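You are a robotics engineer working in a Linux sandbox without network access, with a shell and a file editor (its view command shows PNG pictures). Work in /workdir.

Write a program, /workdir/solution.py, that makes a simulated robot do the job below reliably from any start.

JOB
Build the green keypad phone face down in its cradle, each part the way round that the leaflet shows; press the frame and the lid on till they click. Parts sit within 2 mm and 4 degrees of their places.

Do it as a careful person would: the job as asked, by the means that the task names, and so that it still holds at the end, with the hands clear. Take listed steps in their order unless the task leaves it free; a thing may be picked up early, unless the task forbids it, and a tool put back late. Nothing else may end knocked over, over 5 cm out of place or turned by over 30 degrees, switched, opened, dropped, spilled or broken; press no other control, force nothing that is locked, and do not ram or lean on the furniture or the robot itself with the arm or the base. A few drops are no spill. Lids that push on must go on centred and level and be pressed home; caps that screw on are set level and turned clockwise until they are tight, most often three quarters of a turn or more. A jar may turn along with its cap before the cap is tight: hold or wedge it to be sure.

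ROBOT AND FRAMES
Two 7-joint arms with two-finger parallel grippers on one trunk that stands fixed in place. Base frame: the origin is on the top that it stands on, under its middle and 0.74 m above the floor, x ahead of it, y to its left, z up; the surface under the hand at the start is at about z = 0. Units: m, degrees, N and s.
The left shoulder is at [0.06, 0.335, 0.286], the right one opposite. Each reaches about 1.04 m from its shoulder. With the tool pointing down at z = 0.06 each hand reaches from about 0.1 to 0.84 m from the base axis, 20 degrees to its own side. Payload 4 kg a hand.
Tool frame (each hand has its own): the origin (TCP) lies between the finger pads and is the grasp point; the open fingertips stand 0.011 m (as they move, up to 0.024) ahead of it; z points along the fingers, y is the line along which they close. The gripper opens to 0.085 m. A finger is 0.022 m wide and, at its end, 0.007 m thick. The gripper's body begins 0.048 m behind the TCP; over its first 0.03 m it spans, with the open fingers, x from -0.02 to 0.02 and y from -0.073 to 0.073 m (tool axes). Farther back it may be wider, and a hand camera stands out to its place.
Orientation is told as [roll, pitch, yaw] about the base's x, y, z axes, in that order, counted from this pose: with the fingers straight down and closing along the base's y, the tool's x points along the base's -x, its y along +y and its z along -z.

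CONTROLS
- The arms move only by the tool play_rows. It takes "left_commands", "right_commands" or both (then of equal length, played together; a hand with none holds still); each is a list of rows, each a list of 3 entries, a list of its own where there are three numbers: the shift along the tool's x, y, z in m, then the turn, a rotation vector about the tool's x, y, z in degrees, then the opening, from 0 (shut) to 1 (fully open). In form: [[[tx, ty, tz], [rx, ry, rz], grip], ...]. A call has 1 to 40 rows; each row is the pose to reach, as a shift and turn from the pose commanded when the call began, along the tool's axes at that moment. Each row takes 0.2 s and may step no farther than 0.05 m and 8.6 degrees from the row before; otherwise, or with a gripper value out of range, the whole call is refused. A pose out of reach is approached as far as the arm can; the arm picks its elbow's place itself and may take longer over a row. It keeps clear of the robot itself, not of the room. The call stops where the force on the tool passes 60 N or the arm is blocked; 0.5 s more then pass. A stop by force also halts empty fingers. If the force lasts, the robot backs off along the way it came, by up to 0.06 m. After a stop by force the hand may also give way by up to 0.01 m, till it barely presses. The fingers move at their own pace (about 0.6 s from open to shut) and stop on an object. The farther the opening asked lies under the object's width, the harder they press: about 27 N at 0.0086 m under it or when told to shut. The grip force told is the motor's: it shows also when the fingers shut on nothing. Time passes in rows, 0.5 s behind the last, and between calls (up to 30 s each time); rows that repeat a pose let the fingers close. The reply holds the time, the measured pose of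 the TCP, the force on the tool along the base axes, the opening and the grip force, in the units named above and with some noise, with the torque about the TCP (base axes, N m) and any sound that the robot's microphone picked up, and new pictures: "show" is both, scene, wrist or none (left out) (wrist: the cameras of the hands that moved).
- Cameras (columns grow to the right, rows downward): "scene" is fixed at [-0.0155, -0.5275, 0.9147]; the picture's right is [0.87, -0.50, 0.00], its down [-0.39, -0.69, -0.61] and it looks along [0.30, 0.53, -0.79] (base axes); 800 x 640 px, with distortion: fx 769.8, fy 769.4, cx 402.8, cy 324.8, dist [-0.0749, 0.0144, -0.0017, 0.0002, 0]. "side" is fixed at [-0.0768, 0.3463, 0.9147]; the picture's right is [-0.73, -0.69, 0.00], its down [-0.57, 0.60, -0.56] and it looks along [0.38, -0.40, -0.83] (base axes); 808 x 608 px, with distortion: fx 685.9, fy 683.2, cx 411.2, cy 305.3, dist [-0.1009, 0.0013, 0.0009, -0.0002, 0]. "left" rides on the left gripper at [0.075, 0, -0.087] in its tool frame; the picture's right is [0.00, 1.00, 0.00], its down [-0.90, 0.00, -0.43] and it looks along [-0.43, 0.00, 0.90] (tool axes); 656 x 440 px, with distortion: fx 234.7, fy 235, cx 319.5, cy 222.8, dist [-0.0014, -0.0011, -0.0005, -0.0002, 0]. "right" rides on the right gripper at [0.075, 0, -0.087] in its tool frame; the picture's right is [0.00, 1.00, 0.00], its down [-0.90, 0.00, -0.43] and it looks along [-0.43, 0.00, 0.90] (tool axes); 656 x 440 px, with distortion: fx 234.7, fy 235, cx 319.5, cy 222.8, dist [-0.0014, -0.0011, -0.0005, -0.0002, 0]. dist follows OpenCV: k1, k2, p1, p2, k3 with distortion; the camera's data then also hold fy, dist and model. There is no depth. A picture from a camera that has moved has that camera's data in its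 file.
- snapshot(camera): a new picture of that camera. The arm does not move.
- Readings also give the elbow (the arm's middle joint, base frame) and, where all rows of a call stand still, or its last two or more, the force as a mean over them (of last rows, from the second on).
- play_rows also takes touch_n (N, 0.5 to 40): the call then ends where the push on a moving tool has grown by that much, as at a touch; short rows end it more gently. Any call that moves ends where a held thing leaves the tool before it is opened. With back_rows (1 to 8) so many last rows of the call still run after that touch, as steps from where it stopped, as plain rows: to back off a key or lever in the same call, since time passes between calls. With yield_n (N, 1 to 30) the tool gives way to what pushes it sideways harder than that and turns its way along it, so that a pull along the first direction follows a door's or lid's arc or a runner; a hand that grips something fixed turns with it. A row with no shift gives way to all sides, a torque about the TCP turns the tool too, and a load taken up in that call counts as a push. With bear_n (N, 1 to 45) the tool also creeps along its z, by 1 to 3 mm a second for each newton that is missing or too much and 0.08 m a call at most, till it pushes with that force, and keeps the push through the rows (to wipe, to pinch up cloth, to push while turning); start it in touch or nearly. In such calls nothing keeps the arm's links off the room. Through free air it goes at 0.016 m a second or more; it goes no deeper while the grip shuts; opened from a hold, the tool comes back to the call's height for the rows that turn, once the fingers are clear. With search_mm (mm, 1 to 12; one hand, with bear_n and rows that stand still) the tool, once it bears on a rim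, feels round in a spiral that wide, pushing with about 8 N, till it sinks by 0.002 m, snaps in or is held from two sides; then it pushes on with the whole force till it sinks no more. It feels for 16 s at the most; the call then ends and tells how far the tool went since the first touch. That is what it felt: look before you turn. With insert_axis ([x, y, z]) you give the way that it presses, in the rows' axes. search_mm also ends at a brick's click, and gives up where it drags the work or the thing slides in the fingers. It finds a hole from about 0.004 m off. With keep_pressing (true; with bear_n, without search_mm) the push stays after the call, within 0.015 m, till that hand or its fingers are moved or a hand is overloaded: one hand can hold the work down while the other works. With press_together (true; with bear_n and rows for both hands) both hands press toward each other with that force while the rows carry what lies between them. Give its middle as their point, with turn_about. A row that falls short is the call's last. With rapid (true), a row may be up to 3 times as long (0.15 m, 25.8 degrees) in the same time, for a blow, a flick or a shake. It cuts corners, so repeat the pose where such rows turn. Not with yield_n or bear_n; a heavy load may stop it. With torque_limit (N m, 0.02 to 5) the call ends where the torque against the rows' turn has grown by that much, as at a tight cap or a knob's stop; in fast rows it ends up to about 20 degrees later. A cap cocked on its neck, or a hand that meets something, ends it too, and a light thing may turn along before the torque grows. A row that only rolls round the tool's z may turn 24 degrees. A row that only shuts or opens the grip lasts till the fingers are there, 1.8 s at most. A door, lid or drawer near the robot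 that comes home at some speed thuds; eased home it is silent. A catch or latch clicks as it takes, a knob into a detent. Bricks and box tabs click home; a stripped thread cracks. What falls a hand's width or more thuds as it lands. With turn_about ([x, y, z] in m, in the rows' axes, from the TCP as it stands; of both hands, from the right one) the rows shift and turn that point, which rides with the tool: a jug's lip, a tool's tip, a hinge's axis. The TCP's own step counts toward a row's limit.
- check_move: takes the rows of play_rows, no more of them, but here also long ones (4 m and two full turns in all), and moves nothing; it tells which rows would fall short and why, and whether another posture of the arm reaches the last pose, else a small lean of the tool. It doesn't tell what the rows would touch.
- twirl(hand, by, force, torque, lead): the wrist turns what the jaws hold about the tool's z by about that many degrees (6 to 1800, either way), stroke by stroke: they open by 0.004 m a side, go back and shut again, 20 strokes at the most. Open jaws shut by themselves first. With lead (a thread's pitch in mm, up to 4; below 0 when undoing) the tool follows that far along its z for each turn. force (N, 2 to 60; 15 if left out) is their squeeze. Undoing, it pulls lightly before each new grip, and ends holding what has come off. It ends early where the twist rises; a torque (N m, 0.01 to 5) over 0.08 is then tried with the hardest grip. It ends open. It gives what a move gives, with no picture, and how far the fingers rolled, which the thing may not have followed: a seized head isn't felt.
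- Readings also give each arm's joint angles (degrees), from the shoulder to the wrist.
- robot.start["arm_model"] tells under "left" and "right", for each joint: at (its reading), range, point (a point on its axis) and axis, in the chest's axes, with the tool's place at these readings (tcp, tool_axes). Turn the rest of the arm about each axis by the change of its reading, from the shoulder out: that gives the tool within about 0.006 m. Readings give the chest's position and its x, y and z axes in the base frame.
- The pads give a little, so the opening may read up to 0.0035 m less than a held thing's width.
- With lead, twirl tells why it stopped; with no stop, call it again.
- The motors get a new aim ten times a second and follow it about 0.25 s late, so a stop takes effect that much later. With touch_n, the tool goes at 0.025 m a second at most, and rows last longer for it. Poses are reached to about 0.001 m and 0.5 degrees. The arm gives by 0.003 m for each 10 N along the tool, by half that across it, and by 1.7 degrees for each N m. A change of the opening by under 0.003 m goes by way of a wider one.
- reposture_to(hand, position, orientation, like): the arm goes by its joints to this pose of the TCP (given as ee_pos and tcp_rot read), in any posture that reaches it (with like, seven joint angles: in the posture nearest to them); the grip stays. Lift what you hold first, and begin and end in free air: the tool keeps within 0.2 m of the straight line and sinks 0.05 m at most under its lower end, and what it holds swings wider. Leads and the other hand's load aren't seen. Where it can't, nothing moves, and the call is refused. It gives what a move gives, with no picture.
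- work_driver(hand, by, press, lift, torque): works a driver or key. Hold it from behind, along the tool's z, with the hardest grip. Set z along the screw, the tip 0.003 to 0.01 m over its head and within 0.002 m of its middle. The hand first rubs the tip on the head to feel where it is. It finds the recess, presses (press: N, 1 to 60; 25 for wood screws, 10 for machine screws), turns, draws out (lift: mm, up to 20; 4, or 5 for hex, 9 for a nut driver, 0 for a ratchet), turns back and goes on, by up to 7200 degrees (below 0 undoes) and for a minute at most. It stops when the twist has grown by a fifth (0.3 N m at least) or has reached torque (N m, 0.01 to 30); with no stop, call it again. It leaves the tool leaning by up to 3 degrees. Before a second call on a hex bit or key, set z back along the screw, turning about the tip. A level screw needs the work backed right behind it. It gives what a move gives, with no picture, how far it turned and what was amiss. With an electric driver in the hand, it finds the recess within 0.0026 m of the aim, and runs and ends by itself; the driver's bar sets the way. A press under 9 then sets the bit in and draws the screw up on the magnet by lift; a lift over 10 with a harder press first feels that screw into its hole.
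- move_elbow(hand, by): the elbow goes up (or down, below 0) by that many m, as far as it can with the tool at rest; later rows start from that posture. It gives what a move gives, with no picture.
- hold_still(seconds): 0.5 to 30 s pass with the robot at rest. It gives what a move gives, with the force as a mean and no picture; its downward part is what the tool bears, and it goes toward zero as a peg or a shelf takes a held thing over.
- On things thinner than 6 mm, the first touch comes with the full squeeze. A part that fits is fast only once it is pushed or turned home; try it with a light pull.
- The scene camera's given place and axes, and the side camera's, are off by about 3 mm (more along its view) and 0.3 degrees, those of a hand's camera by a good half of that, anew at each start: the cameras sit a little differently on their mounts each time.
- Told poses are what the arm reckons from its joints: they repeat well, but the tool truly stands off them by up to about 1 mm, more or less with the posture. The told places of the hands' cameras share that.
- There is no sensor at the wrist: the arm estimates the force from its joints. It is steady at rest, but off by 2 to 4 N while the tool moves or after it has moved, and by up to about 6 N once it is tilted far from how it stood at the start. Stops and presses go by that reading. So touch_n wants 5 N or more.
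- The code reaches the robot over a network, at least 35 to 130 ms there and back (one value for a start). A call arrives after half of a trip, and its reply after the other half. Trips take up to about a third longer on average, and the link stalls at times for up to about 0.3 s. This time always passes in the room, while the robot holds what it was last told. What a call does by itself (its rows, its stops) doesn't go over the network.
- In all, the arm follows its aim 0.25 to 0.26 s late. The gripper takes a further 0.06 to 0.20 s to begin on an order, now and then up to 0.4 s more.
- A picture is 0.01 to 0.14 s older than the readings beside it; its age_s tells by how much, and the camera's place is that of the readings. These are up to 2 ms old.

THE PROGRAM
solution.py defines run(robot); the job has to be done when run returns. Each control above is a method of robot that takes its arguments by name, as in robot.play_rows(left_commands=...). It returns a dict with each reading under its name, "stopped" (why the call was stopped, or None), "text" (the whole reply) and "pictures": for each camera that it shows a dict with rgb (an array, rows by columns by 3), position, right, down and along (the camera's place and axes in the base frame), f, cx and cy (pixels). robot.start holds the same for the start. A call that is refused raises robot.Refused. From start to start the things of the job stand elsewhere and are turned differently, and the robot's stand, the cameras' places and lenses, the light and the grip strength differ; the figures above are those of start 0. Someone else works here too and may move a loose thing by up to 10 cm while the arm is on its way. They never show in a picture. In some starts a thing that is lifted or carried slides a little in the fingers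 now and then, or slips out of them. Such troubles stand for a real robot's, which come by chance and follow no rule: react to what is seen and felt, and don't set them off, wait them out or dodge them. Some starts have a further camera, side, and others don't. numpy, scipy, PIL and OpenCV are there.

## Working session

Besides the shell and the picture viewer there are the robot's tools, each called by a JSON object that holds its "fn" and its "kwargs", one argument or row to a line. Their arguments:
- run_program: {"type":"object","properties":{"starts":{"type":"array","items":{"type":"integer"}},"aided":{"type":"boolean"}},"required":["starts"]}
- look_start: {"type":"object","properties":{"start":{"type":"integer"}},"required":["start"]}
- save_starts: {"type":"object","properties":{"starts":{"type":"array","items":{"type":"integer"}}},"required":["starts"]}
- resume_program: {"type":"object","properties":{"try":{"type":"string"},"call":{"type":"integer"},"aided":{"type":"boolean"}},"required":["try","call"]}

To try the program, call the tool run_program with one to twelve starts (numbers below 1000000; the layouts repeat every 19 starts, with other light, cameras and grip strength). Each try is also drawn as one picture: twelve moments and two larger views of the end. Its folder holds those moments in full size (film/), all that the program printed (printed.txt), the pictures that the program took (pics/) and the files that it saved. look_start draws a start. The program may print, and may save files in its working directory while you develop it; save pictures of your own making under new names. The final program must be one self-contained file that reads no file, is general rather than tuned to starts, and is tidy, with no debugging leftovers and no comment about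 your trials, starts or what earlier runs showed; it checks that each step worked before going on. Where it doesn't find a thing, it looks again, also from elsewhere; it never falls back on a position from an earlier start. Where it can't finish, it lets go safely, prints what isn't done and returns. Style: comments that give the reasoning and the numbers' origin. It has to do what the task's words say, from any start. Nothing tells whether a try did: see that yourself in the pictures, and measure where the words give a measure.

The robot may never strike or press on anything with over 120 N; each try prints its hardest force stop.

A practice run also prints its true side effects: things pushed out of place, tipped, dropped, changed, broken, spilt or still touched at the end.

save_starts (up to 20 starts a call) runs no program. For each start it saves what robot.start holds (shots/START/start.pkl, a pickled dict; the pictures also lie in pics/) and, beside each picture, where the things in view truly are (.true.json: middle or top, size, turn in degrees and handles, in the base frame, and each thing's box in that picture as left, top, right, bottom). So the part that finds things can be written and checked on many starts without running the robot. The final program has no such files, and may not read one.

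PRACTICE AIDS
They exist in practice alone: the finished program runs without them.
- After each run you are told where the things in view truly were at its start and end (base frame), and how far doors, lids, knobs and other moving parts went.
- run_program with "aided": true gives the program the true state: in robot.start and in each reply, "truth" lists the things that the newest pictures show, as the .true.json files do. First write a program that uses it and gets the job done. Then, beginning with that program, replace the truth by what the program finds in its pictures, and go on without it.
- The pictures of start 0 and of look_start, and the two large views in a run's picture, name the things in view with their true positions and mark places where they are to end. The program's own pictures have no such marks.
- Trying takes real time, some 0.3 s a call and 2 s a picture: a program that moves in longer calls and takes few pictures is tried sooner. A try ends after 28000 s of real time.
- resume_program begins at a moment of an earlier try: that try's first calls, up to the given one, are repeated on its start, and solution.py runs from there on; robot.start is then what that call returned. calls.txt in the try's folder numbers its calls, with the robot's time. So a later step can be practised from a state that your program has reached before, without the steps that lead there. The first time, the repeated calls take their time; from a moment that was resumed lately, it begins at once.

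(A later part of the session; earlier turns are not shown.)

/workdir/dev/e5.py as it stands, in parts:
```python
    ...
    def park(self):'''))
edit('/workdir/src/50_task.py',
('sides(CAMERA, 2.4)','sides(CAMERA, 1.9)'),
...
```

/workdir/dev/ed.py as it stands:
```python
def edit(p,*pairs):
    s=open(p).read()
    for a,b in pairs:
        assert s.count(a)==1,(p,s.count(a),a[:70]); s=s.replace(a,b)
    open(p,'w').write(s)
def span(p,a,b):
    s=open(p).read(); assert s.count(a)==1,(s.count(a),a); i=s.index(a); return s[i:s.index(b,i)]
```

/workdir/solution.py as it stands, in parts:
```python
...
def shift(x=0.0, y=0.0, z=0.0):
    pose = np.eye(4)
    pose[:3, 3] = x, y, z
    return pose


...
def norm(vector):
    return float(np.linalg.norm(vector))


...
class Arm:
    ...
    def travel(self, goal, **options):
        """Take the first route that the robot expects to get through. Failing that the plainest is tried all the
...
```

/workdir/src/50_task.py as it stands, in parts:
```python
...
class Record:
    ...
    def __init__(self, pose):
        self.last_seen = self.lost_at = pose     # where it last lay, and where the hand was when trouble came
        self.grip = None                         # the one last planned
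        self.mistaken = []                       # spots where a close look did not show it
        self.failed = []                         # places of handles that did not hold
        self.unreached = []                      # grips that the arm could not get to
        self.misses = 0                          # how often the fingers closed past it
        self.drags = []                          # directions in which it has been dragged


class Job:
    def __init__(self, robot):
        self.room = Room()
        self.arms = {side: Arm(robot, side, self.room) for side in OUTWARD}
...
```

```bash
cd /workdir; cat src/50_task.py | sed -n 420,890p
```

```text
                yield 0, fingertips_on(top + push * 7 / norm(push), np.degrees(np.arctan2(push[1], push[0]))), push
            return

        # On a wedged part the fingertips slide till they catch a rib, so that drag and each new one must go farther.
        least = 15 + 20 * (len(drags) + (tilt(pose) > 5))

        def blocked(front, push):   # how much of the front would be inside other things or within 30 mm of the leaflet
            moved = front + push
            return np.mean((self.ground(part, moved) > front[:, 2] + 1.5) | ~self.allowing()(moved + (30, 0, 0)))

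        for angle in range(0, 360, 15):
            direction = turn(z=angle)[:3, 0]
            # Only the rim that goes ahead can butt against something; the rest of a leaning part rides over it.
            front = rim[~covers(part.body, pose, rim + 6 * direction, 1)]
            # Next to a wall only the fingers' narrow side gets near enough, and only over the part's far edge.
            tools = [fingertips_on(top + ahead * direction, angle) for ahead in (0, 5, min(10, part.width / 2 + 7))]
            tool = next((tool for tool in tools if self.hindrance(part, tool, 0, 1) < 0.5), None)
            repeats = sum(direction @ earlier > 0.7 for earlier in drags)
            for distance in range(5, 141, 5) if tool is not None else ():
                push = direction * distance
                if blocked(front, push) > blocked(front, 0) or self.hindrance(part, shift(*push) @ tool, 0) > 0.5:
                    break
                if distance >= 15 and distance % 10:
                    under = self.ground(part, rim + push, 2)
                    uneven = np.ptp(under) > 1
                    there = shift(*push) @ (pose if uneven else level(pose, under.max()))
                    # Room at any handle will do, but room at the best one is better, and so is even ground.
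                    cramps = self.cramp(step, there, 4), self.cramp(step._replace(handles=step.handles[:1]), there, 4)
                    length = distance / 4 + max(0, least - distance)
                    yield np.maximum(cramps, 1) @ (10, 3) + 25 * uneven + 15 * repeats + length, tool, push

    def drag(self, step, pose):
        """Slide a part that has fallen among other things to where the fingers have more room. The fingertips' rubber
        grips its top better than the mat holds it. Returns about where it is then, or None if there is no way."""
        for _, tool, push in sorted(self.ways_out(step, pose), key=lambda way: way[0]):
            slide = shift(*push)
            options = [(min(self.room.margin(arm.side, place) for place in (either, slide @ either)), arm, either)
                       for arm in self.arms.values() for either in (tool, tool @ turn(z=180))]
            margin, arm, tool = max(options, key=lambda option: min(option[0], 10) + (option[1] is self.arm))
            if margin > 0:
                print(f"The {step.part.name} leaves no room for the fingers.")
                self.use(arm)
                arm.opening = 0.0
                arm.travel(shift(z=15) @ tool)
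                arm.feel(shift(z=-8) @ tool, 1.5)
                arm.send(straight(arm.aim, slide @ arm.aim, 3.6), bear_n=7)   # the reading is off by up to 4 N
                self.note("dragged", step.part, [], slide @ pose, norm(push), 0)
                arm.rise(max(10, CARRY_HEIGHT - tips_height(arm.aim, 0)))
                self.record.failed = []
                self.record.drags.append(push / norm(push))
                return slide @ pose
        return None

    def look_over(self, grip, pose):
        """Two close views of a part at this pose, the last from over the grip."""
        arm, over = grip.arm, shift(z=LOOK_HEIGHT) @ pose @ grip.hold
        self.use(arm)
        arm.opening = FULL_OPENING
        steps = ((0, 50, 0), (0, -50, 0), (0, 50, 25), (0, -50, 25), (45, 0, 0), (-45, 0, 0), (0, 0, 30))
        beside = arm.freest([shift(*apply(turn(z=heading(over)), step)) @ over for step in steps])
        views = []
        for stop in (beside, over):
            arm.travel(stop)
            views.append(arm.look())
        return views

    def approach(self, step):
        """Bring a hand over the part, face up, and measure it from two sides; returns the grip and the part's pose."""
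        part, record, leads, drags = step.part, self.record, self.leads(step), 0
        for _ in range(16):
            guess = self.lying[part] if part in self.lying else next(leads, None)
            if guess is None:
                break
            grip, pose = self.plan(step, guess, self.seat(step)), None
            if grip:
                views = self.look_over(grip, guess @ turn(z=grip.turned))
                pose = self.measure(step, views, guess, 16, 45)
            self.lying.pop(part, None)
            if pose is not None and apart(guess, pose) < 10 and norm(rotvec(between(guess, pose))) < 12:
                self.lying[part] = record.last_seen = pose
                stuck = self.cramp(step, pose) > 2.5 + 2 * drags or self.failures_at(part, pose) > 1
                moved = self.drag(step, pose) if stuck else None
                if moved is not None:
                    self.lying[part], drags = moved, drags + 1
                    continue
                grip = record.grip = self.plan(step, pose, self.seat(step)) or grip   # the close look may change it
                pose = pose @ turn(z=grip.turned)
                self.use(grip.arm)
                grip.arm.opening = FULL_OPENING
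                grip.arm.travel(shift(z=LOOK_HEIGHT) @ pose @ grip.hold)
                return grip, pose
            if grip and pose is None:   # someone may have moved it by up to 100 mm
                pose = self.measure(step, views[1:], guess, 110, 360)
            if grip and pose is None and part.small:
                pose = self.right(step, guess)
                leads = leads if pose is None else self.leads(step)
            if pose is None:
                record.mistaken.append(guess)
            else:
                self.lying[part] = record.last_seen = pose
        record.mistaken = []
        raise Trouble(f"the {part.name} is not to be found")

    def see_held(self, step, view, held, just_gripped=False):
        """The held part in the tool's frame. The pads fix its place across them and its yaw.

        The camera rides along, so a shift along the pads and one along the fingers look much alike. Closing may lift
        a part by a millimetre or two and does not shift it; later on, a larger change has to be a slide."""
        def loose(slide, up):
            lean = 0.3 if part.small else 2.0
            return (slide, 0.4, up, lean, lean, 0.3) if abs(held[1, 1]) > 0.7 else (0.4, slide, up, lean, lean, 0.3)

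        part, start = step.part, view.tool @ held
        pose, support = fit(part.edges, [view], start, loose(0.3, 1.5) if just_gripped else loose(0.6, 0.5))
        if support < FAIR_SUPPORT or abs(between(start, pose)[2, 3]) > 2.5:
            pose, support = fit(part.edges, [view], search(part, [view], start, 12, [0], 0.7)[1], loose(3, 0.5))
        self.note("held", part, [view], pose, 0, support)
        # Between the fingers a small part may lie in shade too deep to show its edges.
        return between(view.tool, pose) if support > FAIR_SUPPORT else held

    def pick(self, step, grip, pose):
        """Take the part up; returns its pose in the tool's frame."""
        part, arm, handle = step.part, grip.arm, grip.handle
        self.record.failed.append(pose @ handle.place)
        arm.opening = handle.width + 8
        # High enough for the fingers to be over whatever stands beside the part.
        lift = max(part.height + 4 - handle.place[2, 3], self.hindrance(part, pose @ grip.hold, arm.opening, 3) + 3)
        arm.move(lifted(grip, pose, lift), 12)
        view = arm.look()
        pose, support = fit(part.edges, [view], pose, spread_for(step, 2, 2, 0.3, 0.3, 1), rough=3)
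        self.note("last", part, [view], pose, 0, support)
        if support < FAIR_SUPPORT - 0.1:   # from so near, a small error in its height costs support
            raise Trouble(f"the {part.name} is no longer under the hand")
        # Two pictures give the height to 1 mm, a touch beside the walls to 0.3 mm: the fingertips come down on the
        # part's own ground, on the board under its stand, or beside the can on the logic board.
        floors = [part.body.top] if part is LOGIC_BOARD else [0, BOARD_LEVEL - STAND_LEVEL]
        if grip.opening != arm.opening:
            arm.set_opening(grip.opening)
        arm.move(lifted(grip, pose, lift))
        arm.feel(lifted(grip, pose, floors[-1] - 7 - handle.place[2, 3]), 1.5)
        floor = tips_height(between(pose @ handle.place, arm.pose), arm.width) + handle.place[2, 3]
        self.note("ground", part, [], pose, floor, 0)
        # The fingers ride up a part as thin as the earpiece unless they stay right on its ground.
        stay_down = part is EARPIECE and floor > -3
        if self.on_phone(pose):   # there the fingers may have gone down past its base
            floor = max(floor, min(0, self.seat(step)[2, 3] - pose[2, 3]))
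        elif tilt(pose) < 2.5 or part is LOGIC_BOARD:
            for height in floors:
                if abs(floor - height) < 3:
                    pose, floor = pose @ shift(z=floor - height), height
                    pose = fit(part.edges, [view], pose, spread_for(step, 2, 2, 0.01, 0.3, 1))[0]
        if floor > handle.place[2, 3] + handle.depth - 1.2:
            raise Trouble(f"the fingers met something on the way down to the {part.name}")
        if not stay_down:
            arm.settle(lifted(grip, pose, max(-1.5 * self.record.misses, floor + 0.5 - handle.place[2, 3])), 0.45)
        # Fingers that shut in one go flick a light part up when one of them meets it first. So they first push it to
        # the middle without clamping it; 3 mm under its width then squeeze with about 10 N.
        arm.set_opening(handle.width + 1.2)
        arm.set_opening(handle.width - 3)
        if arm.holds() and arm.squeeze < FIRM:
            arm.set_opening(handle.width - 6.5)
        self.note("closed", part, [], pose, arm.width, arm.squeeze)
        if abs(arm.width - handle.width) > 2 or not arm.holds():
            self.record.misses += 1
            raise Trouble(f"the fingers closed to {arm.width:.1f} mm on the {part.name}")
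        # Closing centres the part and squares it to the pads; its height and its place along the pads stay.
        x, _, z = between(arm.pose, pose @ grip.hold)[:3, 3]
        held = shift(x, 0, z) @ np.linalg.inv(grip.hold)
        arm.rise(max(12, CARRY_HEIGHT - tips_height(arm.pose, arm.width, apply(held, part.rim))), 5)
        del self.lying[part]
        self.record.failed.pop()
        return self.see_held(step, arm.look(), held, just_gripped=True)

    # ---- turning a small part face up

    def find_clearing(self):
        """An arm and a spot of bare mat, with a heading, where that arm can lean its hand both ways."""
        points = grid(level(self.cradle, 0), 75, 4.0)
        bare = (paint_maps(self.survey(), points, ["mat"])["mat"] < 0.45) & self.allowing()(points)
        space = cv2.distanceTransform(np.pad(bare, 1).astype(np.uint8), cv2.DIST_L2, 5)[1:-1:5, 1:-1:5] * 4
        holds = [holding(walls(15, 0.3, 6, [0])[0], lean, 0) for lean in (0, *TURNING_LEANS)]
        options = []
        # The leaning fingers need 36 mm of bare mat all round.
        for point in points[::5, ::5][space >= min(36, 0.8 * space.max())]:
            for arm, angle in itertools.product(self.arms.values(), range(0, 360, 45)):
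                spot = shift(*point) @ turn(z=angle)
                margin = min(self.room.margin(arm.side, shift(z=40) @ spot @ hold) for hold in holds)
                options.append((min(margin, 35) - apart(spot, self.cradle) / 10, arm, spot))
        return max(options, key=lambda option: option[0])[1:]

    def outline(self, step, guess):
        """A tumbled part near the guess as a plain block with its pose, or None. It is looked at from straight above,
        where its place does not depend on its height."""
        part, allowed = step.part, self.allowing(self.lookalikes(step, tumbled=True))
        for _ in range(2):
            poses = [shift(*guess[:2, 3], guess[2, 3] + 45) @ turn(z=heading(self.arm.aim) + angle) @ DOWN
                     @ shift(-TOLD_MOUNT[0, 3]) for angle in (0, 45, -45, 90, -90, 135, -135, 180)]
            arms = [arm for arm in self.arms.values() if self.room.margin(arm.side, arm.freest(poses)) > 0]
            if not arms:
                return None
            self.use(self.arm if self.arm in arms else arms[0])
            self.arm.travel(self.arm.freest(poses))
            view, plane = self.arm.look(), level(guess) @ shift(z=part.height)
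            patches = [patch for patch in find_tumbled(part, view, plane, 40, 0.4, 3.5) if allowed(patch[0][:3, 3])]
            if part is EARPIECE:
                misfit, back = find_back(part, view, plane, 40)
                if misfit < 0.15 and (self.on_phone(back) or allowed(back[:3, 3])):   # bare glass has 0.2 or more
                    patches = [(back @ turn(z=90), part.width, part.length)]
            if not patches:
                return None
            pose, short, long = min(patches, key=lambda patch: apart(patch[0], guess))
            pose = level(pose, self.ground(part, pose[None, :3, 3])[0])
            moved, guess = norm((pose - guess)[:3, 3]), pose
            self.note("outline", part, [view], pose, long, short)
            if moved < 5:
                break
        # Of the part's three sizes, the one that is not seen is its height now.
        _, _, height = min(itertools.permutations((part.length, part.width, part.height)),
                           key=lambda sizes: abs(sizes[0] - short) + abs(sizes[1] - long))
        return block(part.name, short, long, height, part.body.paint), pose

    def right(self, step, guess):
        """Bring a small part that lies on its back or side a quarter turn on, or first to a spot with room for that.
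        Returns where it is then, or None if it isn't near the guess.

        All turns go the same way about the part's long level axis, so its face is up after three at the most."""
        found = self.outline(step, guess)
        if found is None or self.failures_at(*found) > 3:
            return None
        body, pose = found
        print(f"The {step.part.name} does not lie face up.")
        if self.clearing is None:
            self.clearing = self.find_clearing()
        arm, clearing = self.clearing
        # Of the headings that its outline allows, the one nearest to the clearing's is taken.
        period = (step.symmetry or 1) if body.width - body.length < 2 else 180
        pose = shift(*pose[:3, 3]) @ turn(z=heading(clearing) + wrap(heading(pose) - heading(clearing), period))
        # The pad's corner goes up to 2 mm past the part's middle, which shortens its fall when it is let go.
        # A flat part would be squeezed out from under it then.
        handle = walls(body.width, 0.3, 13 if body.height > 4 else body.height, [0])[0]
        opening = handle.width + 8
        first, second = (holding(handle, lean, 0) for lean in TURNING_LEANS)
        if apart(pose, clearing) > 20 or self.room.margin(arm.side, level(pose, 20) @ first) < 0:
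            # It only has to be carried, for which the narrow way serves best.
            handles = [each._replace(cost=each.width / 5 + norm(each.place[:2, 3]) / 2) for each in sides(body, 0.3)]
            tumbled = step._replace(part=body, handles=handles, symmetry=180, pad=(0, body.height))
            stuck = self.cramp(tumbled, pose) > 2.5 or self.failures_at(body, pose) > 1
            moved = self.drag(tumbled, pose) if stuck and body.height < 8 else None   # a taller one would topple
            grip = self.plan(tumbled, pose, clearing)
            if moved is not None or grip is None:
                return moved
            arm, handle, opening, first, second = grip.arm, grip.handle, grip.opening, grip.hold, grip.hold
            pose = pose @ turn(z=grip.turned)
        self.lying[step.part] = pose
        self.record.failed.append(pose @ handle.place)
        self.use(arm)
        arm.opening = opening
        arm.travel(shift(z=25) @ pose @ first)
        arm.feel(level(pose, -5) @ first, 1.5)   # the fingertips stay on the ground, or they ride up a thin part
        while arm.squeeze < 8 and arm.opening > 0:
            arm.set_opening(max(0.0, arm.opening - 3.5))
        self.note("grabbed", step.part, [], pose, arm.width, arm.squeeze)
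        if not arm.holds():
            raise Trouble(f"the fingers missed the tumbled {step.part.name}")
        arm.rise(max(10, CARRY_HEIGHT - tips_height(arm.pose, arm.width)), 5)
        del self.lying[step.part]
        self.record.failed.pop()
        over = shift(z=CARRY_HEIGHT) @ clearing
        arm.travel(over @ first)
        arm.move(over @ second)
        arm.move(shift(z=15) @ clearing @ second, 10)
        arm.feel(shift(z=-5) @ clearing @ second)
        arm.rise(0.7)
        arm.set_opening(arm.width + 4)
        arm.rise(CARRY_HEIGHT)
        self.note("turned", step.part, [], clearing, first is not second, 0)
        return clearing

    # ---- placing

    def place(self, step, held):
        part, arm = step.part, self.arm
        width = arm.width
        arm.travel(shift(z=step.rim + 10) @ self.seat(step) @ np.linalg.inv(held), load=apply(held, part.rim))
        self.lying[part] = self.seat(step)   # the first place to look if it slips out from now on
        for again in (True, False):
            if not arm.holds():
                raise Trouble(f"the {part.name} has left the fingers")
            view = arm.look()
            held = self.see_held(step, view, held)
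            self.sight_base(step, [view], [view.tool @ held])
            goal = self.seat(step) @ np.linalg.inv(held)
            if again:
                arm.move(shift(z=step.rim + 3) @ goal)
        # Thin parts sink below the shell's wall. Fingers that open on that wall would drag the shell out of the
        # cradle, so they stay 0.8 mm over it and the part falls the last 3 mm into its guides.
        fall = (self.cradle[2, 3] + SHELL_WALL + 0.8 - tips_height(goal, width)) * (step.base is SHELL)
        arm.settle(shift(z=fall if fall > 0 else step.rim + 0.8) @ goal)
        self.note("over", part, [], arm.pose @ held, 0, 0)
        if fall <= 0:
            arm.feel(shift(z=-5) @ goal)   # the arm gives 0.3 mm a newton, so a touch is felt 2 mm past the contact
        self.note("down", part, [], arm.pose @ held, arm.pose[2, 3] - goal[2, 3], fall)
        arm.set_opening(width + 2.5)
        arm.rise(part.height + 3, 3)

    def inspect(self, step):
        """How the part lies relative to its seat, from a slanting view and one from nearly above."""
        part, arm = step.part, self.arm
        arm.set_opening(FULL_OPENING)   # ahead of the move, as fingers that fly open shake the camera
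        slanting = shift(z=max(0.0, self.seat(step)[2, 3] + part.height + 28 - arm.aim[2, 3])) @ arm.aim
        above = arm.freest([shift(*apply(turn(z=heading(slanting)), aside)) @ slanting
                            for aside in ((55, 0, 0), (0, 50, 0), (0, -50, 0))])
        views = []
        for stop in (slanting, above):
            arm.move(stop)
            views.append(arm.look())
        self.sight_base(step, views, [self.seat(step)] * 2)
        seat = self.seat(step)
        pose, support = fit(part.edges, views, seat, spread_for(step, 3, 3, 2, 2, 5))
        if support < 0.75:
            start = search(part, views, shift(z=step.rim) @ seat, 12, angles_for(step, 30), 0.7)[1]
            pose, support = max((pose, support), fit(part.edges, views, start, spread_for(step, 3, 3, 2, 4, 5)),
                                key=lambda found: found[1])
        self.note("seated", part, views, pose, 0, support)
        if support < FAIR_SUPPORT:
            raise Trouble(f"the {part.name} is not to be seen at its place")
        return between(seat, pose)

    def touch_top(self, step, offset):
        """Put the shut fingertips on a part that lies at this offset from its seat; returns how far its top stands
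        over where it belongs."""
        arm, (u, z) = self.arm, step.pad
        seat = self.seat(step)
        top, home = apply(seat @ offset, (u, 0, z)), apply(seat, (u, 0, z))
        tool = arm.freest([fingertips_on(top, heading(arm.aim) + angle) for angle in (0, 90, -90, 180)])
        arm.opening = 0.0
        arm.travel(shift(z=max(10.0, arm.aim[2, 3] - tool[2, 3])) @ tool, height=0)
        arm.move(shift(z=5) @ tool, 10)
        if not arm.feel(shift(z=-7) @ tool):
            raise Trouble(f"the fingertips did not meet the {step.part.name}")
        height = tips_height(arm.pose, 0) - home[2]
        self.note("touch", step.part, [], arm.pose, height, offset[2, 3])
        return height

    def nudge(self, step, offset):
        """With the fingertips on a part that rests on its guides, slide it to its seat and once round that. As it
        drops in, the push fades."""
        arm, seat = self.arm, level(self.seat(step))
        start = shift(z=-1.3) @ arm.pose   # 1.3 mm past the touch press with about 4 N
        home = seat @ np.linalg.inv(level(offset, 0)) @ between(seat, start)
        circle = [shift(1.2 * np.cos(angle), 1.2 * np.sin(angle)) @ home for angle in np.radians(range(0, 361, 45))]
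        arm.send([start] + straight(start, home, 1.5, 4.0 if step.part.small else 2.0) + circle + [home])
        self.note("slid", step.part, [], arm.pose, arm.force[2], arm.pose[2, 3] - start[2, 3])
        arm.aim = arm.pose.copy()

    def slide_home(self, step, offset):
        """Slide a part to its seat that leans on the guides, too deep between the walls for the fingers to take it."""
        self.record.drags.append(-offset[:3, 3] / norm(offset[:3, 3]))
        self.touch_top(step, offset)
        self.nudge(step, offset)
        self.arm.rise(10, 4)

    def clicked(self):
        return any("snap" in arm.heard for arm in self.arms.values())

    def press(self):
        """With the fingertips on the part, press till it has clicked; the touch that set it down may have done it."""
        for force in (15, 30, 44):
            self.arm.send([self.arm.aim] * 8, bear_n=force)
            if self.clicked():
                return

    def make_sure(self, step):
        """See and feel that the part that was set down is home, and help it there if it is only just off.

        Off its seat a part rides 2 mm or more up on a guide. The limits below lie between that and the errors of
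        picture and touch, which are up to 0.8 mm, 1 degree of lean and 3 degrees of yaw for the small parts."""
        part, home = step.part, False
        for tries_left in (3, 2, 1, 0):
            offset = self.inspect(step)
            off, yaw = norm(offset[:2, 3]), abs(heading(offset))
            flat = part.small or offset[2, 3] < 1 and tilt(offset) < 1.5
            if home and (self.clicked() or off < 1.5 and yaw < 3.5 and flat or off < 2 and not tries_left):
                self.built[part] = self.built[step.base] @ step.seat @ level(offset, 0)
                self.lying.pop(part, None)
                return
            if not self.clicked() and (off > 5 or yaw > 10 or not tries_left):
                break
            height = self.touch_top(step, offset)
            if part in CLICKING:
                if not self.clicked() and (off > 1.5 or yaw > 1.5 or tries_left < 3):
                    self.nudge(step, offset)
                else:
                    self.press()
                if not self.clicked() and tries_left < 3:
                    self.press()
                home = self.clicked()
            else:
                home = height < 0.8
                if not (home and off < 1.5 and yaw < 3.5 and flat):
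                    self.nudge(step, offset)
            self.arm.rise(10, 4)
        self.lying[part] = self.seat(step) @ offset
        raise Trouble(f"the {part.name} did not go home")

    def let_go(self, reset=False):
        """Set down what the hand may hold, right where it is, and lift the hand clear. To reset the arm is to park
        it, which gets it out of an awkward posture."""
        arm = self.arm
        try:
            arm.aim = arm.pose.copy()
            if arm.holds():
                arm.feel(shift(z=-tips_height(arm.pose, arm.width) - 3) @ arm.aim, 4.5)
                arm.rise(1.0)
            arm.set_opening(min(arm.width + 6, FULL_OPENING))
            arm.rise(max(0.0, CARRY_HEIGHT - tips_height(arm.pose, arm.width)))
            if reset:
                arm.park()
        except Trouble as trouble:
            print(f"While letting go, {trouble}.")

    def recover(self, trouble):
        print(f"Trying again: {trouble}.")
        self.record.lost_at = self.arm.pose
        if isinstance(trouble, OutOfReach) and self.record.grip:
            self.record.unreached.append(self.record.grip)
        self.let_go(reset=isinstance(trouble, OutOfReach))

    def install(self, step):
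        self.record = Record(self.lying.get(step.part, self.cradle))
        for arm in self.arms.values():
            arm.heard = ""
        checked = False   # whether the part has been looked over in the phone since it was last held
        for _ in range(10):
            try:
                if self.arm.contorted():
                    self.arm.park()
                if not (step.part in CLICKING and self.clicked()):   # else a lift would take the phone along
                    grip, pose = self.approach(step)
                    seat = self.seat(step)
                    # A part that slipped out over its seat may have fallen right in.
                    askew = wrap(heading(pose) - heading(seat), step.symmetry or 1)
                    stuck = step.part is EARPIECE and self.failures_at(step.part, pose) > len(self.record.drags)
                    if stuck and apart(pose, seat) < 20:
                        self.slide_home(step, shift(*between(seat, pose)[:3, 3]) @ turn(z=askew))
                    elif checked or apart(pose, seat) > 3 or abs(askew) > 8:
                        checked = False
                        self.place(step, self.pick(step, grip, pose))
                checked = True
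                return self.make_sure(step)
            except Trouble as trouble:
                self.note("trouble", step.part, [], self.arm.pose, 0, 0)
                self.recover(trouble)
        raise Trouble(f"the {step.part.name} could not be put in")

    def assemble(self):
        self.take_stock()
        for step in STEPS:
            self.install(step)
        self.arm.rise(80, 30)


def run(robot):
    job = Job(robot)
    try:
        job.assemble()
        print("The phone is built; the frame and the lid have clicked.")
    except Trouble as trouble:
        job.let_go()
        print(f"Not done: {trouble}. Not in place:", ", ".join(step.part.name for step in STEPS
                                                               if step.part not in job.built))
```

```bash
cd /workdir; cat src/40_arm.py; cat src/10_head.py
```

```text
# ------------------------------------------------------------------ the arms

DOWN = turn(y=180)               # the tool with its fingers straight down
PAD_HALF_WIDTH = 11.0
CARRY_HEIGHT = 38.0              # of fingertips and load: the open phone, the tallest thing on the way, is 30 mm high
UPPER_ARM, FOREARM, WRIST_TO_TCP = 421.0, 314.0, 310.0   # distances between the joints of arm_model
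SHOULDER = {"left": np.array([60.0, 335.0, 286.0]), "right": np.array([60.0, -335.0, 286.0])}
OUTWARD = {"left": 1.0, "right": -1.0}

# Balls (x, y, z, radius; tool frame) that cover fingers, knuckles, body, wrist and cameras.
HAND_BALLS = np.array([
    [0, 0, 12, 15], [0, 38, 2, 16], [0, -38, 2, 16], [0, 40, -22, 22], [0, -40, -22, 22], [0, 45, -60, 28],
    [0, -45, -60, 28], [0, 0, -95, 45], [0, 0, -145, 45], [0, 0, -200, 46], [0, 0, -255, 46], [0, 0, -310, 50],
    [78, 0, -98, 30], [55, 25, -170, 30], [55, -25, -170, 30], [-50, 0, -120, 28]], float)
# Capsules (end, end, radius) round the two arm bases and the trunk's foot, plate and pole. They include the distance
# at which the robot stops by itself.
ROBOT_BODY = [((60, 332, 0), (60, 332, 290), 57), ((60, -332, 0), (60, -332, 290), 57), ((0, 0, 0), (0, 0, 20), 52),
              ((-90, 0, 95), (50, 0, 95), 35), ((0, 0, 100), (-170, 0, 900), 20)]
# The other arm's upper arm, as it stands when it is parked.
PARKED = {"left": (SHOULDER["right"], (130, -458, 680), 52), "right": (SHOULDER["left"], (130, 458, 680), 52)}
NO_LOAD = np.zeros((0, 3))


def tips_height(pose, opening, load=NO_LOAD):
    """The height of the lowest corner of the fingertips, and of a load (points in the tool's frame)."""
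    tips = corners((-PAD_HALF_WIDTH, PAD_HALF_WIDTH), (-opening / 2, opening / 2), (tip_reach(opening),))
    return apply(pose, np.vstack([tips, load]))[:, 2].min()


def posture(side, pose, swivel):
    """Span from shoulder to wrist, bend and twist of the wrist, and balls that cover hand and forearm.

    swivel is how far the elbow leans outward from its highest place."""
    wrist = apply(pose, [0, 0, -WRIST_TO_TCP])
    span = norm(wrist - SHOULDER[side])
    line = (wrist - SHOULDER[side]) / span
    foot = np.clip((UPPER_ARM ** 2 - FOREARM ** 2 + span ** 2) / (2 * span), 0, UPPER_ARM - 1)
    up = np.array([0, 0, 1.0]) - line * line[2]
    up /= norm(up)
    lean = np.radians(swivel)
    off_line = up * np.cos(lean) + np.cross(up, line) * OUTWARD[side] * np.sin(lean)
    elbow = SHOULDER[side] + foot * line + np.sqrt(UPPER_ARM ** 2 - foot ** 2) * off_line
    forearm = (wrist - elbow) / norm(wrist - elbow)
    tool_y, tool_z = pose[:3, 1], pose[:3, 2]
    hinge = np.cross(tool_z, forearm)
    bend = np.degrees(np.arctan2(norm(hinge), forearm @ tool_z))
    twist = np.degrees(np.arctan2(np.cross(hinge, tool_y) @ tool_z, hinge @ tool_y))
    centres = np.vstack([apply(pose, HAND_BALLS[:, :3]), np.linspace(elbow, wrist, 5)])
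    return span, bend, twist, centres, np.r_[HAND_BALLS[:, 3], [48.0] * 5]


def straight(start, goal, step, turn_step=8.0, extra_turns=0):
    """Poses from start to goal: a straight line, the heading turning evenly (by extra full turns if asked)."""
    swing = wrap(heading(goal) - heading(start))
    rest = rotvec(between(turn(z=swing) @ start, goal))
    swing += 360 * extra_turns
    way = goal[:3, 3] - start[:3, 3]
    count = int(np.ceil(max(1, norm(way) / step, (abs(swing) + norm(rest)) / turn_step)))
    poses = []
    for share in np.arange(1, count + 1) / count:
        pose = turn(z=swing * share) @ start @ turn(*(rest * share))
        pose[:3, 3] = start[:3, 3] + way * share
        poses.append(pose)
    return poses


def arc(side, start, goal, extra_turns=0):
    """Like straight, but the wrist swings round the shoulder, so that it never comes nearer than at the ends."""
    def wrist_spot(pose):
        x, y, _ = apply(pose, [0, 0, -WRIST_TO_TCP]) - SHOULDER[side]
        return complex(x, y)

    first, last = np.log(wrist_spot(start)), np.log(wrist_spot(goal))
    for step in (36.0, 28.0, 20.0, 12.0):
        poses = straight(start, goal, step, step * 2 / 9, extra_turns)
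        for index, pose in enumerate(poses, 1):
            offset = np.exp(first + (last - first) * index / len(poses)) - wrist_spot(pose)
            pose[:2, 3] += offset.real, offset.imag
        if max(norm(b[:3, 3] - a[:3, 3]) for a, b in zip([start] + poses, poses)) < 45:   # a row may step 50 mm
            break
    return poses


def upright(pose):
    """The pose with the same wrist spot, heading and height whose fingers point straight down."""
    x, y, _ = apply(pose, [0, 0, -WRIST_TO_TCP])
    return shift(x, y, pose[2, 3]) @ turn(z=heading(pose)) @ DOWN


class Room:
    """What the arms must keep off: the robot's own body and the leaflet."""

    def __init__(self):
        # The leaflet's foot is the line x = a + b y. Until it is seen it is taken to stand close.
        self.leaflet_foot = (450.0, 0.0)

    def clearance(self, side, centres, radii):
        gaps = []
        for start, end, radius in ROBOT_BODY + [PARKED[side]]:
            start, axis = np.array(start, float), np.subtract(end, start)
            share = np.clip((centres - start) @ axis / (axis @ axis), 0, 1)
            gaps.append(np.linalg.norm(centres - start - share[:, None] * axis, axis=1) - radius)
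        # The leaflet's face leans back by 30 degrees.
        a, b = self.leaflet_foot
        gaps.append((a + b * centres[:, 1] - centres[:, 0]) * 0.866 + centres[:, 2] * 0.5)
        return float((np.array(gaps) - radii).min())

    def margin(self, side, pose, load=NO_LOAD, twist_limit=165):
        """The least spare (mm or degrees) to any limit of the arm or to an obstacle; below 0 the pose is barred."""
        best = -np.inf
        for swivel in (10, 30):
            span, bend, twist, centres, radii = posture(side, pose, swivel)
            # Things on the table are up to 25 mm high; only the fingers (the first five balls) go down among them.
            over_table = (centres[:, 2] - radii)[5:].min() - 25
            clear = self.clearance(side, np.vstack([centres, apply(pose, load)]), np.r_[radii, np.zeros(len(load))]) - 5
            # The elbow's range of 2 to 145 degrees allows spans of 243 to 735 mm.
            joints = span - 250, 724 - span, 2 * (110 - bend), 2 * (bend - 6), 2 * (twist_limit - abs(twist))
            best = max(best, min(over_table, clear, *joints))
        return best

    def routes(self, side, start, goal, twist, opening, load=NO_LOAD, height=CARRY_HEIGHT):
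        """A few ways, each with its margin: first the clear ones, the plainest ahead, then those that are tight.
        Fingertips and load cross at the height asked, or else at one that clears the table."""
        def raised(pose, z):
            return shift(z=max(0.0, z - tips_height(pose, opening, load))) @ pose

        def at_hub(y):   # open space in front of the trunk, where the hand can turn
            return lambda pose: shift(330, y * OUTWARD[side], pose[2, 3]) @ turn(z=heading(pose)) @ DOWN

        def margin(poses):   # the twist on the way depends on where the elbow is, which the robot knows better
            return min(self.margin(side, pose, load, np.inf) for pose in poses)

        tight, enough = [], min(margin([start, goal]) - 3, 10)
        heights = dict.fromkeys((height, 150.0, CARRY_HEIGHT))
        for z, hubs, uprightly in itertools.product(heights, ([], [at_hub(30)], [at_hub(-170)]), (0, 1)):
            ends = [start, raised(start, z)], [goal, raised(goal, z)]
            for detour, end in itertools.product([upright] * uprightly + hubs, ends):
                end.append(raised(detour(end[-1]), z))
            stops = ends[0] + ends[1][::-1]
            ways = []
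            for extra in (0, 1, -1):
                poses = [pose for index, (a, b) in enumerate(zip(stops, stops[1:]), 1) if not np.allclose(a, b)
                         for pose in arc(side, a, b, extra * (index == len(ends[0])))] or [goal]
                twists = np.unwrap([twist] + [posture(side, pose, 20)[2] for pose in poses], period=360)
                ways.append((abs(twists[-1]), poses))
            # The last joint cannot pass +-175 degrees, so only one sense of turning ends inside its range.
            poses = min(ways, key=lambda way: way[0])[1]
            spare = margin(poses)
            if spare >= enough:
                yield poses, spare
            elif spare > min(enough, 0) - 12:   # the balls are about so much larger than the hand
                tight.append((poses, spare))
        yield from sorted(tight, key=lambda way: -way[1])


class Arm:
    def __init__(self, robot, side, room):
        self.robot, self.side, self.room = robot, side, room
        self.mount, self.gain = TOLD_MOUNT, None  # the camera's true place and its colour balance, once measured
        self.parked = False
        self.opening = FULL_OPENING               # as asked
        self.heard = ""
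        self.read(robot.start)
        self.aim = self.pose.copy()               # the commanded pose, from which rows count

    def read(self, reply):
        roll, pitch, yaw = reply[self.side + "_tcp_rot"]
        place = shift(*np.multiply(reply[self.side + "_ee_pos"], 1000))
        self.pose = place @ turn(z=yaw) @ turn(y=pitch) @ turn(x=roll) @ DOWN
        self.width = reply[self.side + "_gripper_width"] * 1000
        self.squeeze = reply[self.side + "_finger_force"]
        self.force = np.array(reply[self.side + "_force"])
        self.joints = reply[self.side + "_joint angles"]
        self.heard += str(reply.get("heard") or "")
        self.reply = reply

    def ask(self, control, **arguments):
        try:
            return control(**arguments)
        except self.robot.Refused as refusal:
            raise OutOfReach(f"the robot refused a move ({refusal})") from None

    def holds(self):
        return self.squeeze > 3 and self.width > max(2, self.opening)

    def rows(self, poses):
        grip = float(np.clip(self.opening / FULL_OPENING, 0, 1))
        rows, turned = [], np.zeros(3)
        for step in (between(self.aim, pose) for pose in poses):
            # Past half a turn a rotation vector flips, which the robot would take for a swing the other way round.
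            short = rotvec(step)
            turned = min(short, short * (1 - 360 / max(norm(short), 1e-6)), key=lambda either: norm(either - turned))
            rows.append([(step[:3, 3] / 1000).tolist(), turned.tolist(), grip])
        return {self.side + "_commands": rows}

    def reaches(self, poses):
        """Whether the robot expects to get through these poses. It checks 40 at the most, but they may be far apart."""
        fewer = poses[::-1][::len(poses) // 40 + 1][::-1]
        return "fall short" not in self.ask(self.robot.check_move, **self.rows(fewer))["text"]

    def send(self, poses, **options):
        self.read(self.ask(self.robot.play_rows, **self.rows(poses), show="none", **options))
        self.aim = self.pose.copy() if self.reply["stopped"] or "bear_n" in options else poses[-1]
        return self.reply["stopped"]

    def misses(self, distance, angle):
        miss = between(self.aim, self.pose)
        return norm(miss[:3, 3]) > distance or norm(rotvec(miss)) > angle

    def play(self, poses):
        """Go through the poses in free air."""
        self.parked, loaded = False, self.holds()
        # The pose is checked every 18 rows, about a third of a turn.
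        for first in range(0, len(poses), 18):
            stopped = self.send(poses[first:first + 18])
            if stopped or self.misses(20, 6):
                break
        if not stopped and self.misses(1.3, 0.8):   # after a fast swing the arm may still be catching up
            stopped = self.send([self.aim] * 2)
        if not stopped and self.misses(1.3, 0.8) and not self.misses(20, 6):
            # Rows are relative, so an aim that was taken from a reading drifts off on a long way.
            self.aim = self.pose.copy()
            stopped = self.send(straight(self.aim, poses[-1], 10) + poses[-1:])
        if loaded and not self.holds():
            raise Trouble("the part has slipped out of the fingers")
        if "left the tool" in str(stopped):   # fingers that were only pressed against something report that too
            nearest = min(range(len(poses)), key=lambda index: norm(between(self.pose, poses[index])[:3, 3]))
            self.play(straight(self.aim, poses[nearest], 10) + poses[nearest + 1:])
        elif stopped or self.misses(4, 2.5):
            self.aim = self.pose.copy()
            raise OutOfReach(f"the {self.side} hand did not get to its pose ({stopped or 'the arm fell short'})")

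    def feel(self, goal, step=1.0, force=6.0):
        """Go toward the goal until something is touched; tells whether it was. The force reading wanders by 4 N."""
        self.parked = False
        return bool(self.send(straight(self.aim, goal, step)[-40:], touch_n=force))

    def move(self, goal, step=30.0):
        self.play(straight(self.aim, goal, step))

    def rise(self, height, step=10.0):
        self.move(shift(z=height) @ self.aim, step)

    def settle(self, goal, tolerance=0.35):
        """Come down onto a pose until it is met closely. The joints stick, so the hand lands some 0.3 mm off and
        ignores small corrections: it has to lift and land anew."""
        for _ in range(5):
            over = shift(z=3) @ goal
            self.play(straight(self.aim, over, 10) + [over, goal, goal])
            miss = self.pose[:3, 3] - goal[:3, 3]
            if norm(miss * (1, 1, 0.7)) < tolerance:
                return
            self.aim = shift(*miss / 2) @ self.aim   # part of a miss comes back each time

    def set_opening(self, opening):
        self.opening = opening
        self.send([self.aim] * 2)

    def freest(self, poses):
        """The first of these poses with 5 mm to spare, else the one with the most."""
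        return max(poses, key=lambda pose: min(self.room.margin(self.side, pose), 5))

    def travel(self, goal, **options):
        """Take the first route that the robot expects to get through. Failing that the plainest is tried all the
        same: the arm may lag on the way and still arrive, and it keeps clear of the robot by itself."""
        twist, opening = self.joints[6] * OUTWARD[self.side], min(self.opening, self.width)
        doubtful = []
        for poses, _ in self.room.routes(self.side, self.aim, goal, twist, opening, **options):
            if self.reaches(poses):
                return self.play(poses)
            doubtful.append(poses)
        if not doubtful:
            raise OutOfReach(f"there is no way for the {self.side} hand to its pose")
        return self.play(doubtful[0])

    def contorted(self):
        """Whether shoulder or wrist is bent over backward; the joints beside them would then soon meet their ends."""
        return self.joints[1] < 0 or self.joints[5] < 0

    def park(self):
        """Swing out to the side with the elbow up, which leaves the whole table to the other arm."""
        if self.parked:
            return
        place, yaw = np.array([150, 720 * OUTWARD[self.side], 200]), -103 * OUTWARD[self.side]
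        try:
            self.travel(shift(*place) @ turn(z=yaw) @ DOWN, height=140)
        except OutOfReach:
            if tips_height(self.pose, self.width) < 100:   # too low to go on by the joints, where the tool may sink
                raise
        if self.contorted() or norm(self.pose[:3, 3] - place) > 5:
            self.read(self.ask(self.robot.reposture_to, hand=self.side, position=(place / 1000).tolist(),
                               orientation=[0, 0, yaw], like=[-77, 20, 0, 104, 0, 57, 0]))
            self.aim = self.pose.copy()
        self.read(self.ask(self.robot.move_elbow, hand=self.side, by=0.3))
        self.parked = True

    def snapshot(self):
        """A picture with the pose and the opening that it was taken at."""
        return self.robot.snapshot(camera=self.side)["pictures"][self.side], self.pose, self.width

    def look(self):
        return View(*self.snapshot(), self.mount, self.gain)

    def calibrate(self, snapshots):
        """Colour balance and mount of the camera, from pictures of the mat with the fingers wide open."""
        self.gain = colour_gain([picture for picture, _, _ in snapshots])
        self.mount = find_mount([View(*snapshot, TOLD_MOUNT, self.gain) for snapshot in snapshots])
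"""Build the green keypad phone face down in its cradle, in the order and the way round that its leaflet shows.

The hand cameras first survey the table. Each part is then measured from close by, taken by the arm that reaches it
best, measured again in the fingers together with its seat, set down, and checked by sight and by touch; the frame and
the lid are pressed till they click. A part that has been moved or has slipped is looked for anew.

Lengths are in mm and angles in degrees, except in the robot's own calls and readings. A pose is a 4 x 4 matrix, in
the base frame unless another is named.
"""
import collections
import copy
import itertools

import cv2
import numpy as np
from scipy.spatial.transform import Rotation


# ------------------------------------------------------------------ poses

def shift(x=0.0, y=0.0, z=0.0):
    pose = np.eye(4)
    pose[:3, 3] = x, y, z
    return pose


def turn(x=0.0, y=0.0, z=0.0):
    """The pose that turns by this rotation vector."""
    pose = np.eye(4)
    pose[:3, :3] = Rotation.from_rotvec([x, y, z], degrees=True).as_matrix()
    return pose


def rotvec(pose):
    return Rotation.from_matrix(pose[:3, :3]).as_rotvec(degrees=True)


def apply(pose, points):
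    return np.asarray(points, float) @ pose[:3, :3].T + pose[:3, 3]


def between(a, b):
    """Pose b as seen from pose a."""
    return np.linalg.inv(a) @ b


def heading(pose):
    """Direction of a pose's x axis in the table plane (its y axis is read: that stays level when a tool leans)."""
    return np.degrees(np.arctan2(-pose[0, 1], pose[1, 1]))


def wrap(angle, period=360.0):
    return (angle + period / 2) % period - period / 2


def norm(vector):
    return float(np.linalg.norm(vector))


class Trouble(Exception):
    """A step did not work out; the text says what was seen or felt."""


class OutOfReach(Trouble):
    """The arm did not get to a pose."""
```

```bash
cd /workdir/dev && cat > /tmp/fix1.py <<'EOF'
from ed import edit
edit('/workdir/src/50_task.py',
("""        self.drags = []                          # directions in which it has been dragged
""","""        self.drags = []                          # directions in which it has been dragged

    def lifted(self):
        \"\"\"Forget what only held for the spot where the part lay.\"\"\"
        self.mistaken, self.failed, self.drags = [], [], []
"""),
("""        del self.lying[part]
        self.record.failed.pop()
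""","""        del self.lying[part]
        self.record.lifted()
"""),
("""        del self.lying[step.part]
        self.record.failed.pop()
""","""        del self.lying[step.part]
        self.record.lifted()
"""),
("""                self.record.failed = []
                self.record.drags.append(push / norm(push))
""","""                self.record.mistaken, self.record.failed = [], []
                self.record.drags.append(push / norm(push))
"""),
("""        arm.travel(shift(z=25) @ pose @ first)
""","""        arm.travel(shift(z=25) @ pose @ first, height=80)   # the arm may stray while it swings into a steep lean
"""),
)
EOF
PYTHONPATH=/workdir/dev python /tmp/fix1.py; cd /workdir; ./mk.sh final; python dev/lint.py solution.py; awk 'length>120' solution.py; diff <(cat src_v5/*.py) <(cat src/*.py) | head -300; md5sum solution.py
```

```text
1731 solution.py
unused box angles
shadows disc u
shadows disc v
unused uppermost point
unused paint_maps points
unused paint_maps shown
unused ring image
unused match_edges used
unused fit edges
unused genexpr index
unused misses pose
unused find_mount outward
unused routes extra
unused walls width
unused walls tips
unused walls top
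unused walls turned
unused walls middle
unused handles_at pose
unused finger_points half
unused finger_points tip
shadows spread_for u
shadows spread_for v
unused __init__ robot
unused things but
unused lookalikes covered
unused lookalikes paint
unused search_table levels
unused search_table taken
unused seek doubt
unused clear_of things
shadows touch_top u
unused touch_top top
unused global run
unused def run
attrs not defined set()
405a406,429
> def find_back(part, view, plane, reach, step=0.5):
>     """The misfit and pose of a small part on its back whose paint runs on into its ground, so that it makes no patch
>     of its own. Its outline is still a step in colour all round, larger than the unevenness within."""
>     pad, count = int((part.length / 2 + 4) / step), int(reach / step)
>     size, points = 2 * count + 1, grid(plane, count + pad, step)
>     colour = cv2.GaussianBlur(sample(np.dstack(view.colour), view.project(points)), (0, 0), 1.5) / SLACK
>     unlike = paint_maps([view], points, [part.body.paint])[part.body.paint]
>     rim, normals = along(part.body.outline, 2)
> 
>     def ring(image, angle, outward):   # what the image holds beside each point of the rim, for all places at once
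>         cells = np.round((rim + outward * normals) @ turn(z=angle)[:2, :2].T / step).astype(int) + pad
>         return np.array([image[i:i + size, j:j + size] for i, j in cells])
> 
>     finds = []
>     for angle in np.arange(0, 180, 7.5):
>         inner = ring(colour, angle, -1.5)
>         grain = 0.1 + inner.var(axis=0).sum(axis=-1)
>         contrast = ((inner - ring(colour, angle, 1.2)) ** 2).sum(axis=-1)
>         misfit = (grain / (grain + contrast) + ring(unlike, angle, -2)).mean(axis=0)
>         i, j = np.unravel_index(misfit.argmin(), misfit.shape)
>         finds.append((misfit[i, j], plane @ shift((i - count) * step, (j - count) * step) @ turn(z=angle)))
>     return min(finds, key=lambda find: find[0])
> 
> 
866a891
> WINDOW = (21.6, 0, 1.5)   # the middle of the shell's window, the largest flat spot between its guides
980a1006,1009
>     def lifted(self):
>         """Forget what only held for the spot where the part lay."""
>         self.mistaken, self.failed, self.drags = [], [], []
> 
1125a1155,1156
>             if step.part is EARPIECE:   # from afar it does not stand out from the shell's dark window
>                 yield self.cradle @ shift(45 - offset / 2, 0, 1.5)
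1130a1162,1163
>         if part is EARPIECE:   # even from close by, the frame's three contacts together pass for its gold
>             allowed = self.allowing(self.lookalikes(step), 10)
1135a1169,1170
>         if part is EARPIECE:   # on dark ground the probes find its gold, but not its heading
>             starts += [start @ turn(z=angle) for start in starts for angle in (90, 45, -45)]
1138c1173,1174
<         return pose if support > max(FAIR_SUPPORT, misfit + 0.36) else None
---
>         strayed = part is EARPIECE and not allowed(pose[:3, 3])
>         return pose if support > max(FAIR_SUPPORT, misfit + 0.36) and not strayed else None
1175c1211,1215
<                 depth = thing.body.top - apply(np.linalg.inv(pose), points)[:, 2]
---
>                 tops = np.full(len(points), float(thing.body.top))
>                 for face in thing.faces:
>                     if face.top < thing.body.top:   # a hollow of the shell, whose guides stand 2.5 mm off the print
>                         tops[covers(face, pose, points, 2.5 - margin)] = face.top
>                 depth = tops - apply(np.linalg.inv(pose), points)[:, 2]
1238c1278
<         part = step.part
---
>         part, drags = step.part, self.record.drags
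1239a1280,1284
>         if self.on_phone(pose):   # guides are in the way there, except on the shell's window
>             push = (apply(self.cradle, WINDOW) - top) * (1, 1, 0)
>             if step.base is SHELL and step.part.small and 3 < norm(push) < 30:
>                 yield 0, fingertips_on(top + push * 7 / norm(push), np.degrees(np.arctan2(push[1], push[0]))), push
>             return
1241,1243c1286,1291
<         def blocked(push):   # how much of the rim would be inside other things or within 30 mm of the leaflet
<             moved = rim + push
<             return np.mean((self.ground(part, moved) > rim[:, 2] + 1.5) | ~self.allowing()(moved + (30, 0, 0)))
---
>         # On a wedged part the fingertips slide till they catch a rib, so that drag and each new one must go farther.
>         least = 15 + 20 * (len(drags) + (tilt(pose) > 5))
> 
>         def blocked(front, push):   # how much of the front would be inside other things or within 30 mm of the leaflet
>             moved = front + push
>             return np.mean((self.ground(part, moved) > front[:, 2] + 1.5) | ~self.allowing()(moved + (30, 0, 0)))
1246a1295,1296
>             # Only the rim that goes ahead can butt against something; the rest of a leaning part rides over it.
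>             front = rim[~covers(part.body, pose, rim + 6 * direction, 1)]
1250c1300
<             repeats = sum(direction @ earlier > 0.7 for earlier in self.record.drags)
---
>             repeats = sum(direction @ earlier > 0.7 for earlier in drags)
1253c1303
<                 if blocked(push) > blocked(0) or self.hindrance(part, shift(*push) @ tool, 0) > 0.5:
---
>                 if blocked(front, push) > blocked(front, 0) or self.hindrance(part, shift(*push) @ tool, 0) > 0.5:
1257c1307,1308
<                     there = level(shift(*push) @ pose, under.max())
---
>                     uneven = np.ptp(under) > 1
>                     there = shift(*push) @ (pose if uneven else level(pose, under.max()))
1260,1261c1311,1312
<                     cost = np.maximum(cramps, 1) @ (10, 3) + 25 * (np.ptp(under) > 1) + 15 * repeats + distance / 4
<                     yield cost, tool, shift(*push)
---
>                     length = distance / 4 + max(0, least - distance)
>                     yield np.maximum(cramps, 1) @ (10, 3) + 25 * uneven + 15 * repeats + length, tool, push
1266,1267d1316
<         if self.on_phone(pose):   # its guides are in the way
<             return None
1269c1318,1319
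<             options = [(min(self.room.margin(arm.side, place) for place in (either, push @ either)), arm, either)
---
>             slide = shift(*push)
>             options = [(min(self.room.margin(arm.side, place) for place in (either, slide @ either)), arm, either)
1278,1279c1328,1329
<                 arm.send(straight(arm.aim, push @ arm.aim, 3.6), bear_n=7)   # the reading is off by up to 4 N
<                 self.note("dragged", step.part, [], push @ pose, norm(push[:3, 3]), 0)
---
>                 arm.send(straight(arm.aim, slide @ arm.aim, 3.6), bear_n=7)   # the reading is off by up to 4 N
>                 self.note("dragged", step.part, [], slide @ pose, norm(push), 0)
1281,1283c1331,1333
<                 self.record.failed = []
<                 self.record.drags.append(push[:3, 3] / norm(push[:3, 3]))
<                 return push @ pose
---
>                 self.record.mistaken, self.record.failed = [], []
>                 self.record.drags.append(push / norm(push))
>                 return slide @ pose
1374a1425,1426
>         # The fingers ride up a part as thin as the earpiece unless they stay right on its ground.
>         stay_down = part is EARPIECE and floor > -3
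1384c1436,1437
<         arm.settle(lifted(grip, pose, max(-1.5 * self.record.misses, floor + 0.5 - handle.place[2, 3])), 0.45)
---
>         if not stay_down:
>             arm.settle(lifted(grip, pose, max(-1.5 * self.record.misses, floor + 0.5 - handle.place[2, 3])), 0.45)
1400c1453
<         self.record.failed.pop()
---
>         self.record.lifted()
1432,1434c1485,1490
<             view = self.arm.look()
<             patches = [patch for patch in find_tumbled(part, view, level(guess) @ shift(z=part.height), 40, 0.4, 3.5)
<                        if allowed(patch[0][:3, 3])]
---
>             view, plane = self.arm.look(), level(guess) @ shift(z=part.height)
>             patches = [patch for patch in find_tumbled(part, view, plane, 40, 0.4, 3.5) if allowed(patch[0][:3, 3])]
>             if part is EARPIECE:
>                 misfit, back = find_back(part, view, plane, 40)
>                 if misfit < 0.15 and (self.on_phone(back) or allowed(back[:3, 3])):   # bare glass has 0.2 or more
>                     patches = [(back @ turn(z=90), part.width, part.length)]
1464,1465c1520,1523
<         # The pad's corner goes 2 mm past the part's middle, which shortens its fall when it is let go.
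<         handle = walls(body.width, 0.3, 13, [0])[0]
---
>         # The pad's corner goes up to 2 mm past the part's middle, which shortens its fall when it is let go.
>         # A flat part would be squeezed out from under it then.
>         handle = walls(body.width, 0.3, 13 if body.height > 4 else body.height, [0])[0]
>         opening = handle.width + 8
1468c1526,1528
<             tumbled = step._replace(part=body, handles=sides(body, 0.3), symmetry=180, pad=(0, body.height))
---
>             # It only has to be carried, for which the narrow way serves best.
>             handles = [each._replace(cost=each.width / 5 + norm(each.place[:2, 3]) / 2) for each in sides(body, 0.3)]
>             tumbled = step._replace(part=body, handles=handles, symmetry=180, pad=(0, body.height))
1474c1534
<             arm, handle, first, second = grip.arm, grip.handle, grip.hold, grip.hold
---
>             arm, handle, opening, first, second = grip.arm, grip.handle, grip.opening, grip.hold, grip.hold
1479,1480c1539,1540
<         arm.opening = handle.width + 8
<         arm.travel(shift(z=25) @ pose @ first)
---
>         arm.opening = opening
>         arm.travel(shift(z=25) @ pose @ first, height=80)   # the arm may stray while it swings into a steep lean
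1489c1549
<         self.record.failed.pop()
---
>         self.record.lifted()
1574c1634
<         arm.send([start] + straight(start, home, 1.5, 2.0) + circle + [home])
---
>         arm.send([start] + straight(start, home, 1.5, 4.0 if step.part.small else 2.0) + circle + [home])
1577a1638,1644
>     def slide_home(self, step, offset):
>         """Slide a part to its seat that leans on the guides, too deep between the walls for the fingers to take it."""
>         self.record.drags.append(-offset[:3, 3] / norm(offset[:3, 3]))
>         self.touch_top(step, offset)
>         self.nudge(step, offset)
>         self.arm.rise(10, 4)
> 
1657,1658c1724,1728
<                     askew = abs(wrap(heading(pose) - heading(seat), step.symmetry or 1))
<                     if checked or apart(pose, seat) > 3 or askew > 8:
---
>                     askew = wrap(heading(pose) - heading(seat), step.symmetry or 1)
>                     stuck = step.part is EARPIECE and self.failures_at(step.part, pose) > len(self.record.drags)
>                     if stuck and apart(pose, seat) < 20:
>                         self.slide_home(step, shift(*between(seat, pose)[:3, 3]) @ turn(z=askew))
>                     elif checked or apart(pose, seat) > 3 or abs(askew) > 8:
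b435cfdf7704cdb33ed8da33b7da79a5  solution.py
```

```bash
cd /workdir; cp solution.py dev/solution_v6_final.py; cp -r src src_v6; grep -n "note(" solution.py | head; grep -n "open(\|pickle\|truth" solution.py | head
```

```text
(no output)
```

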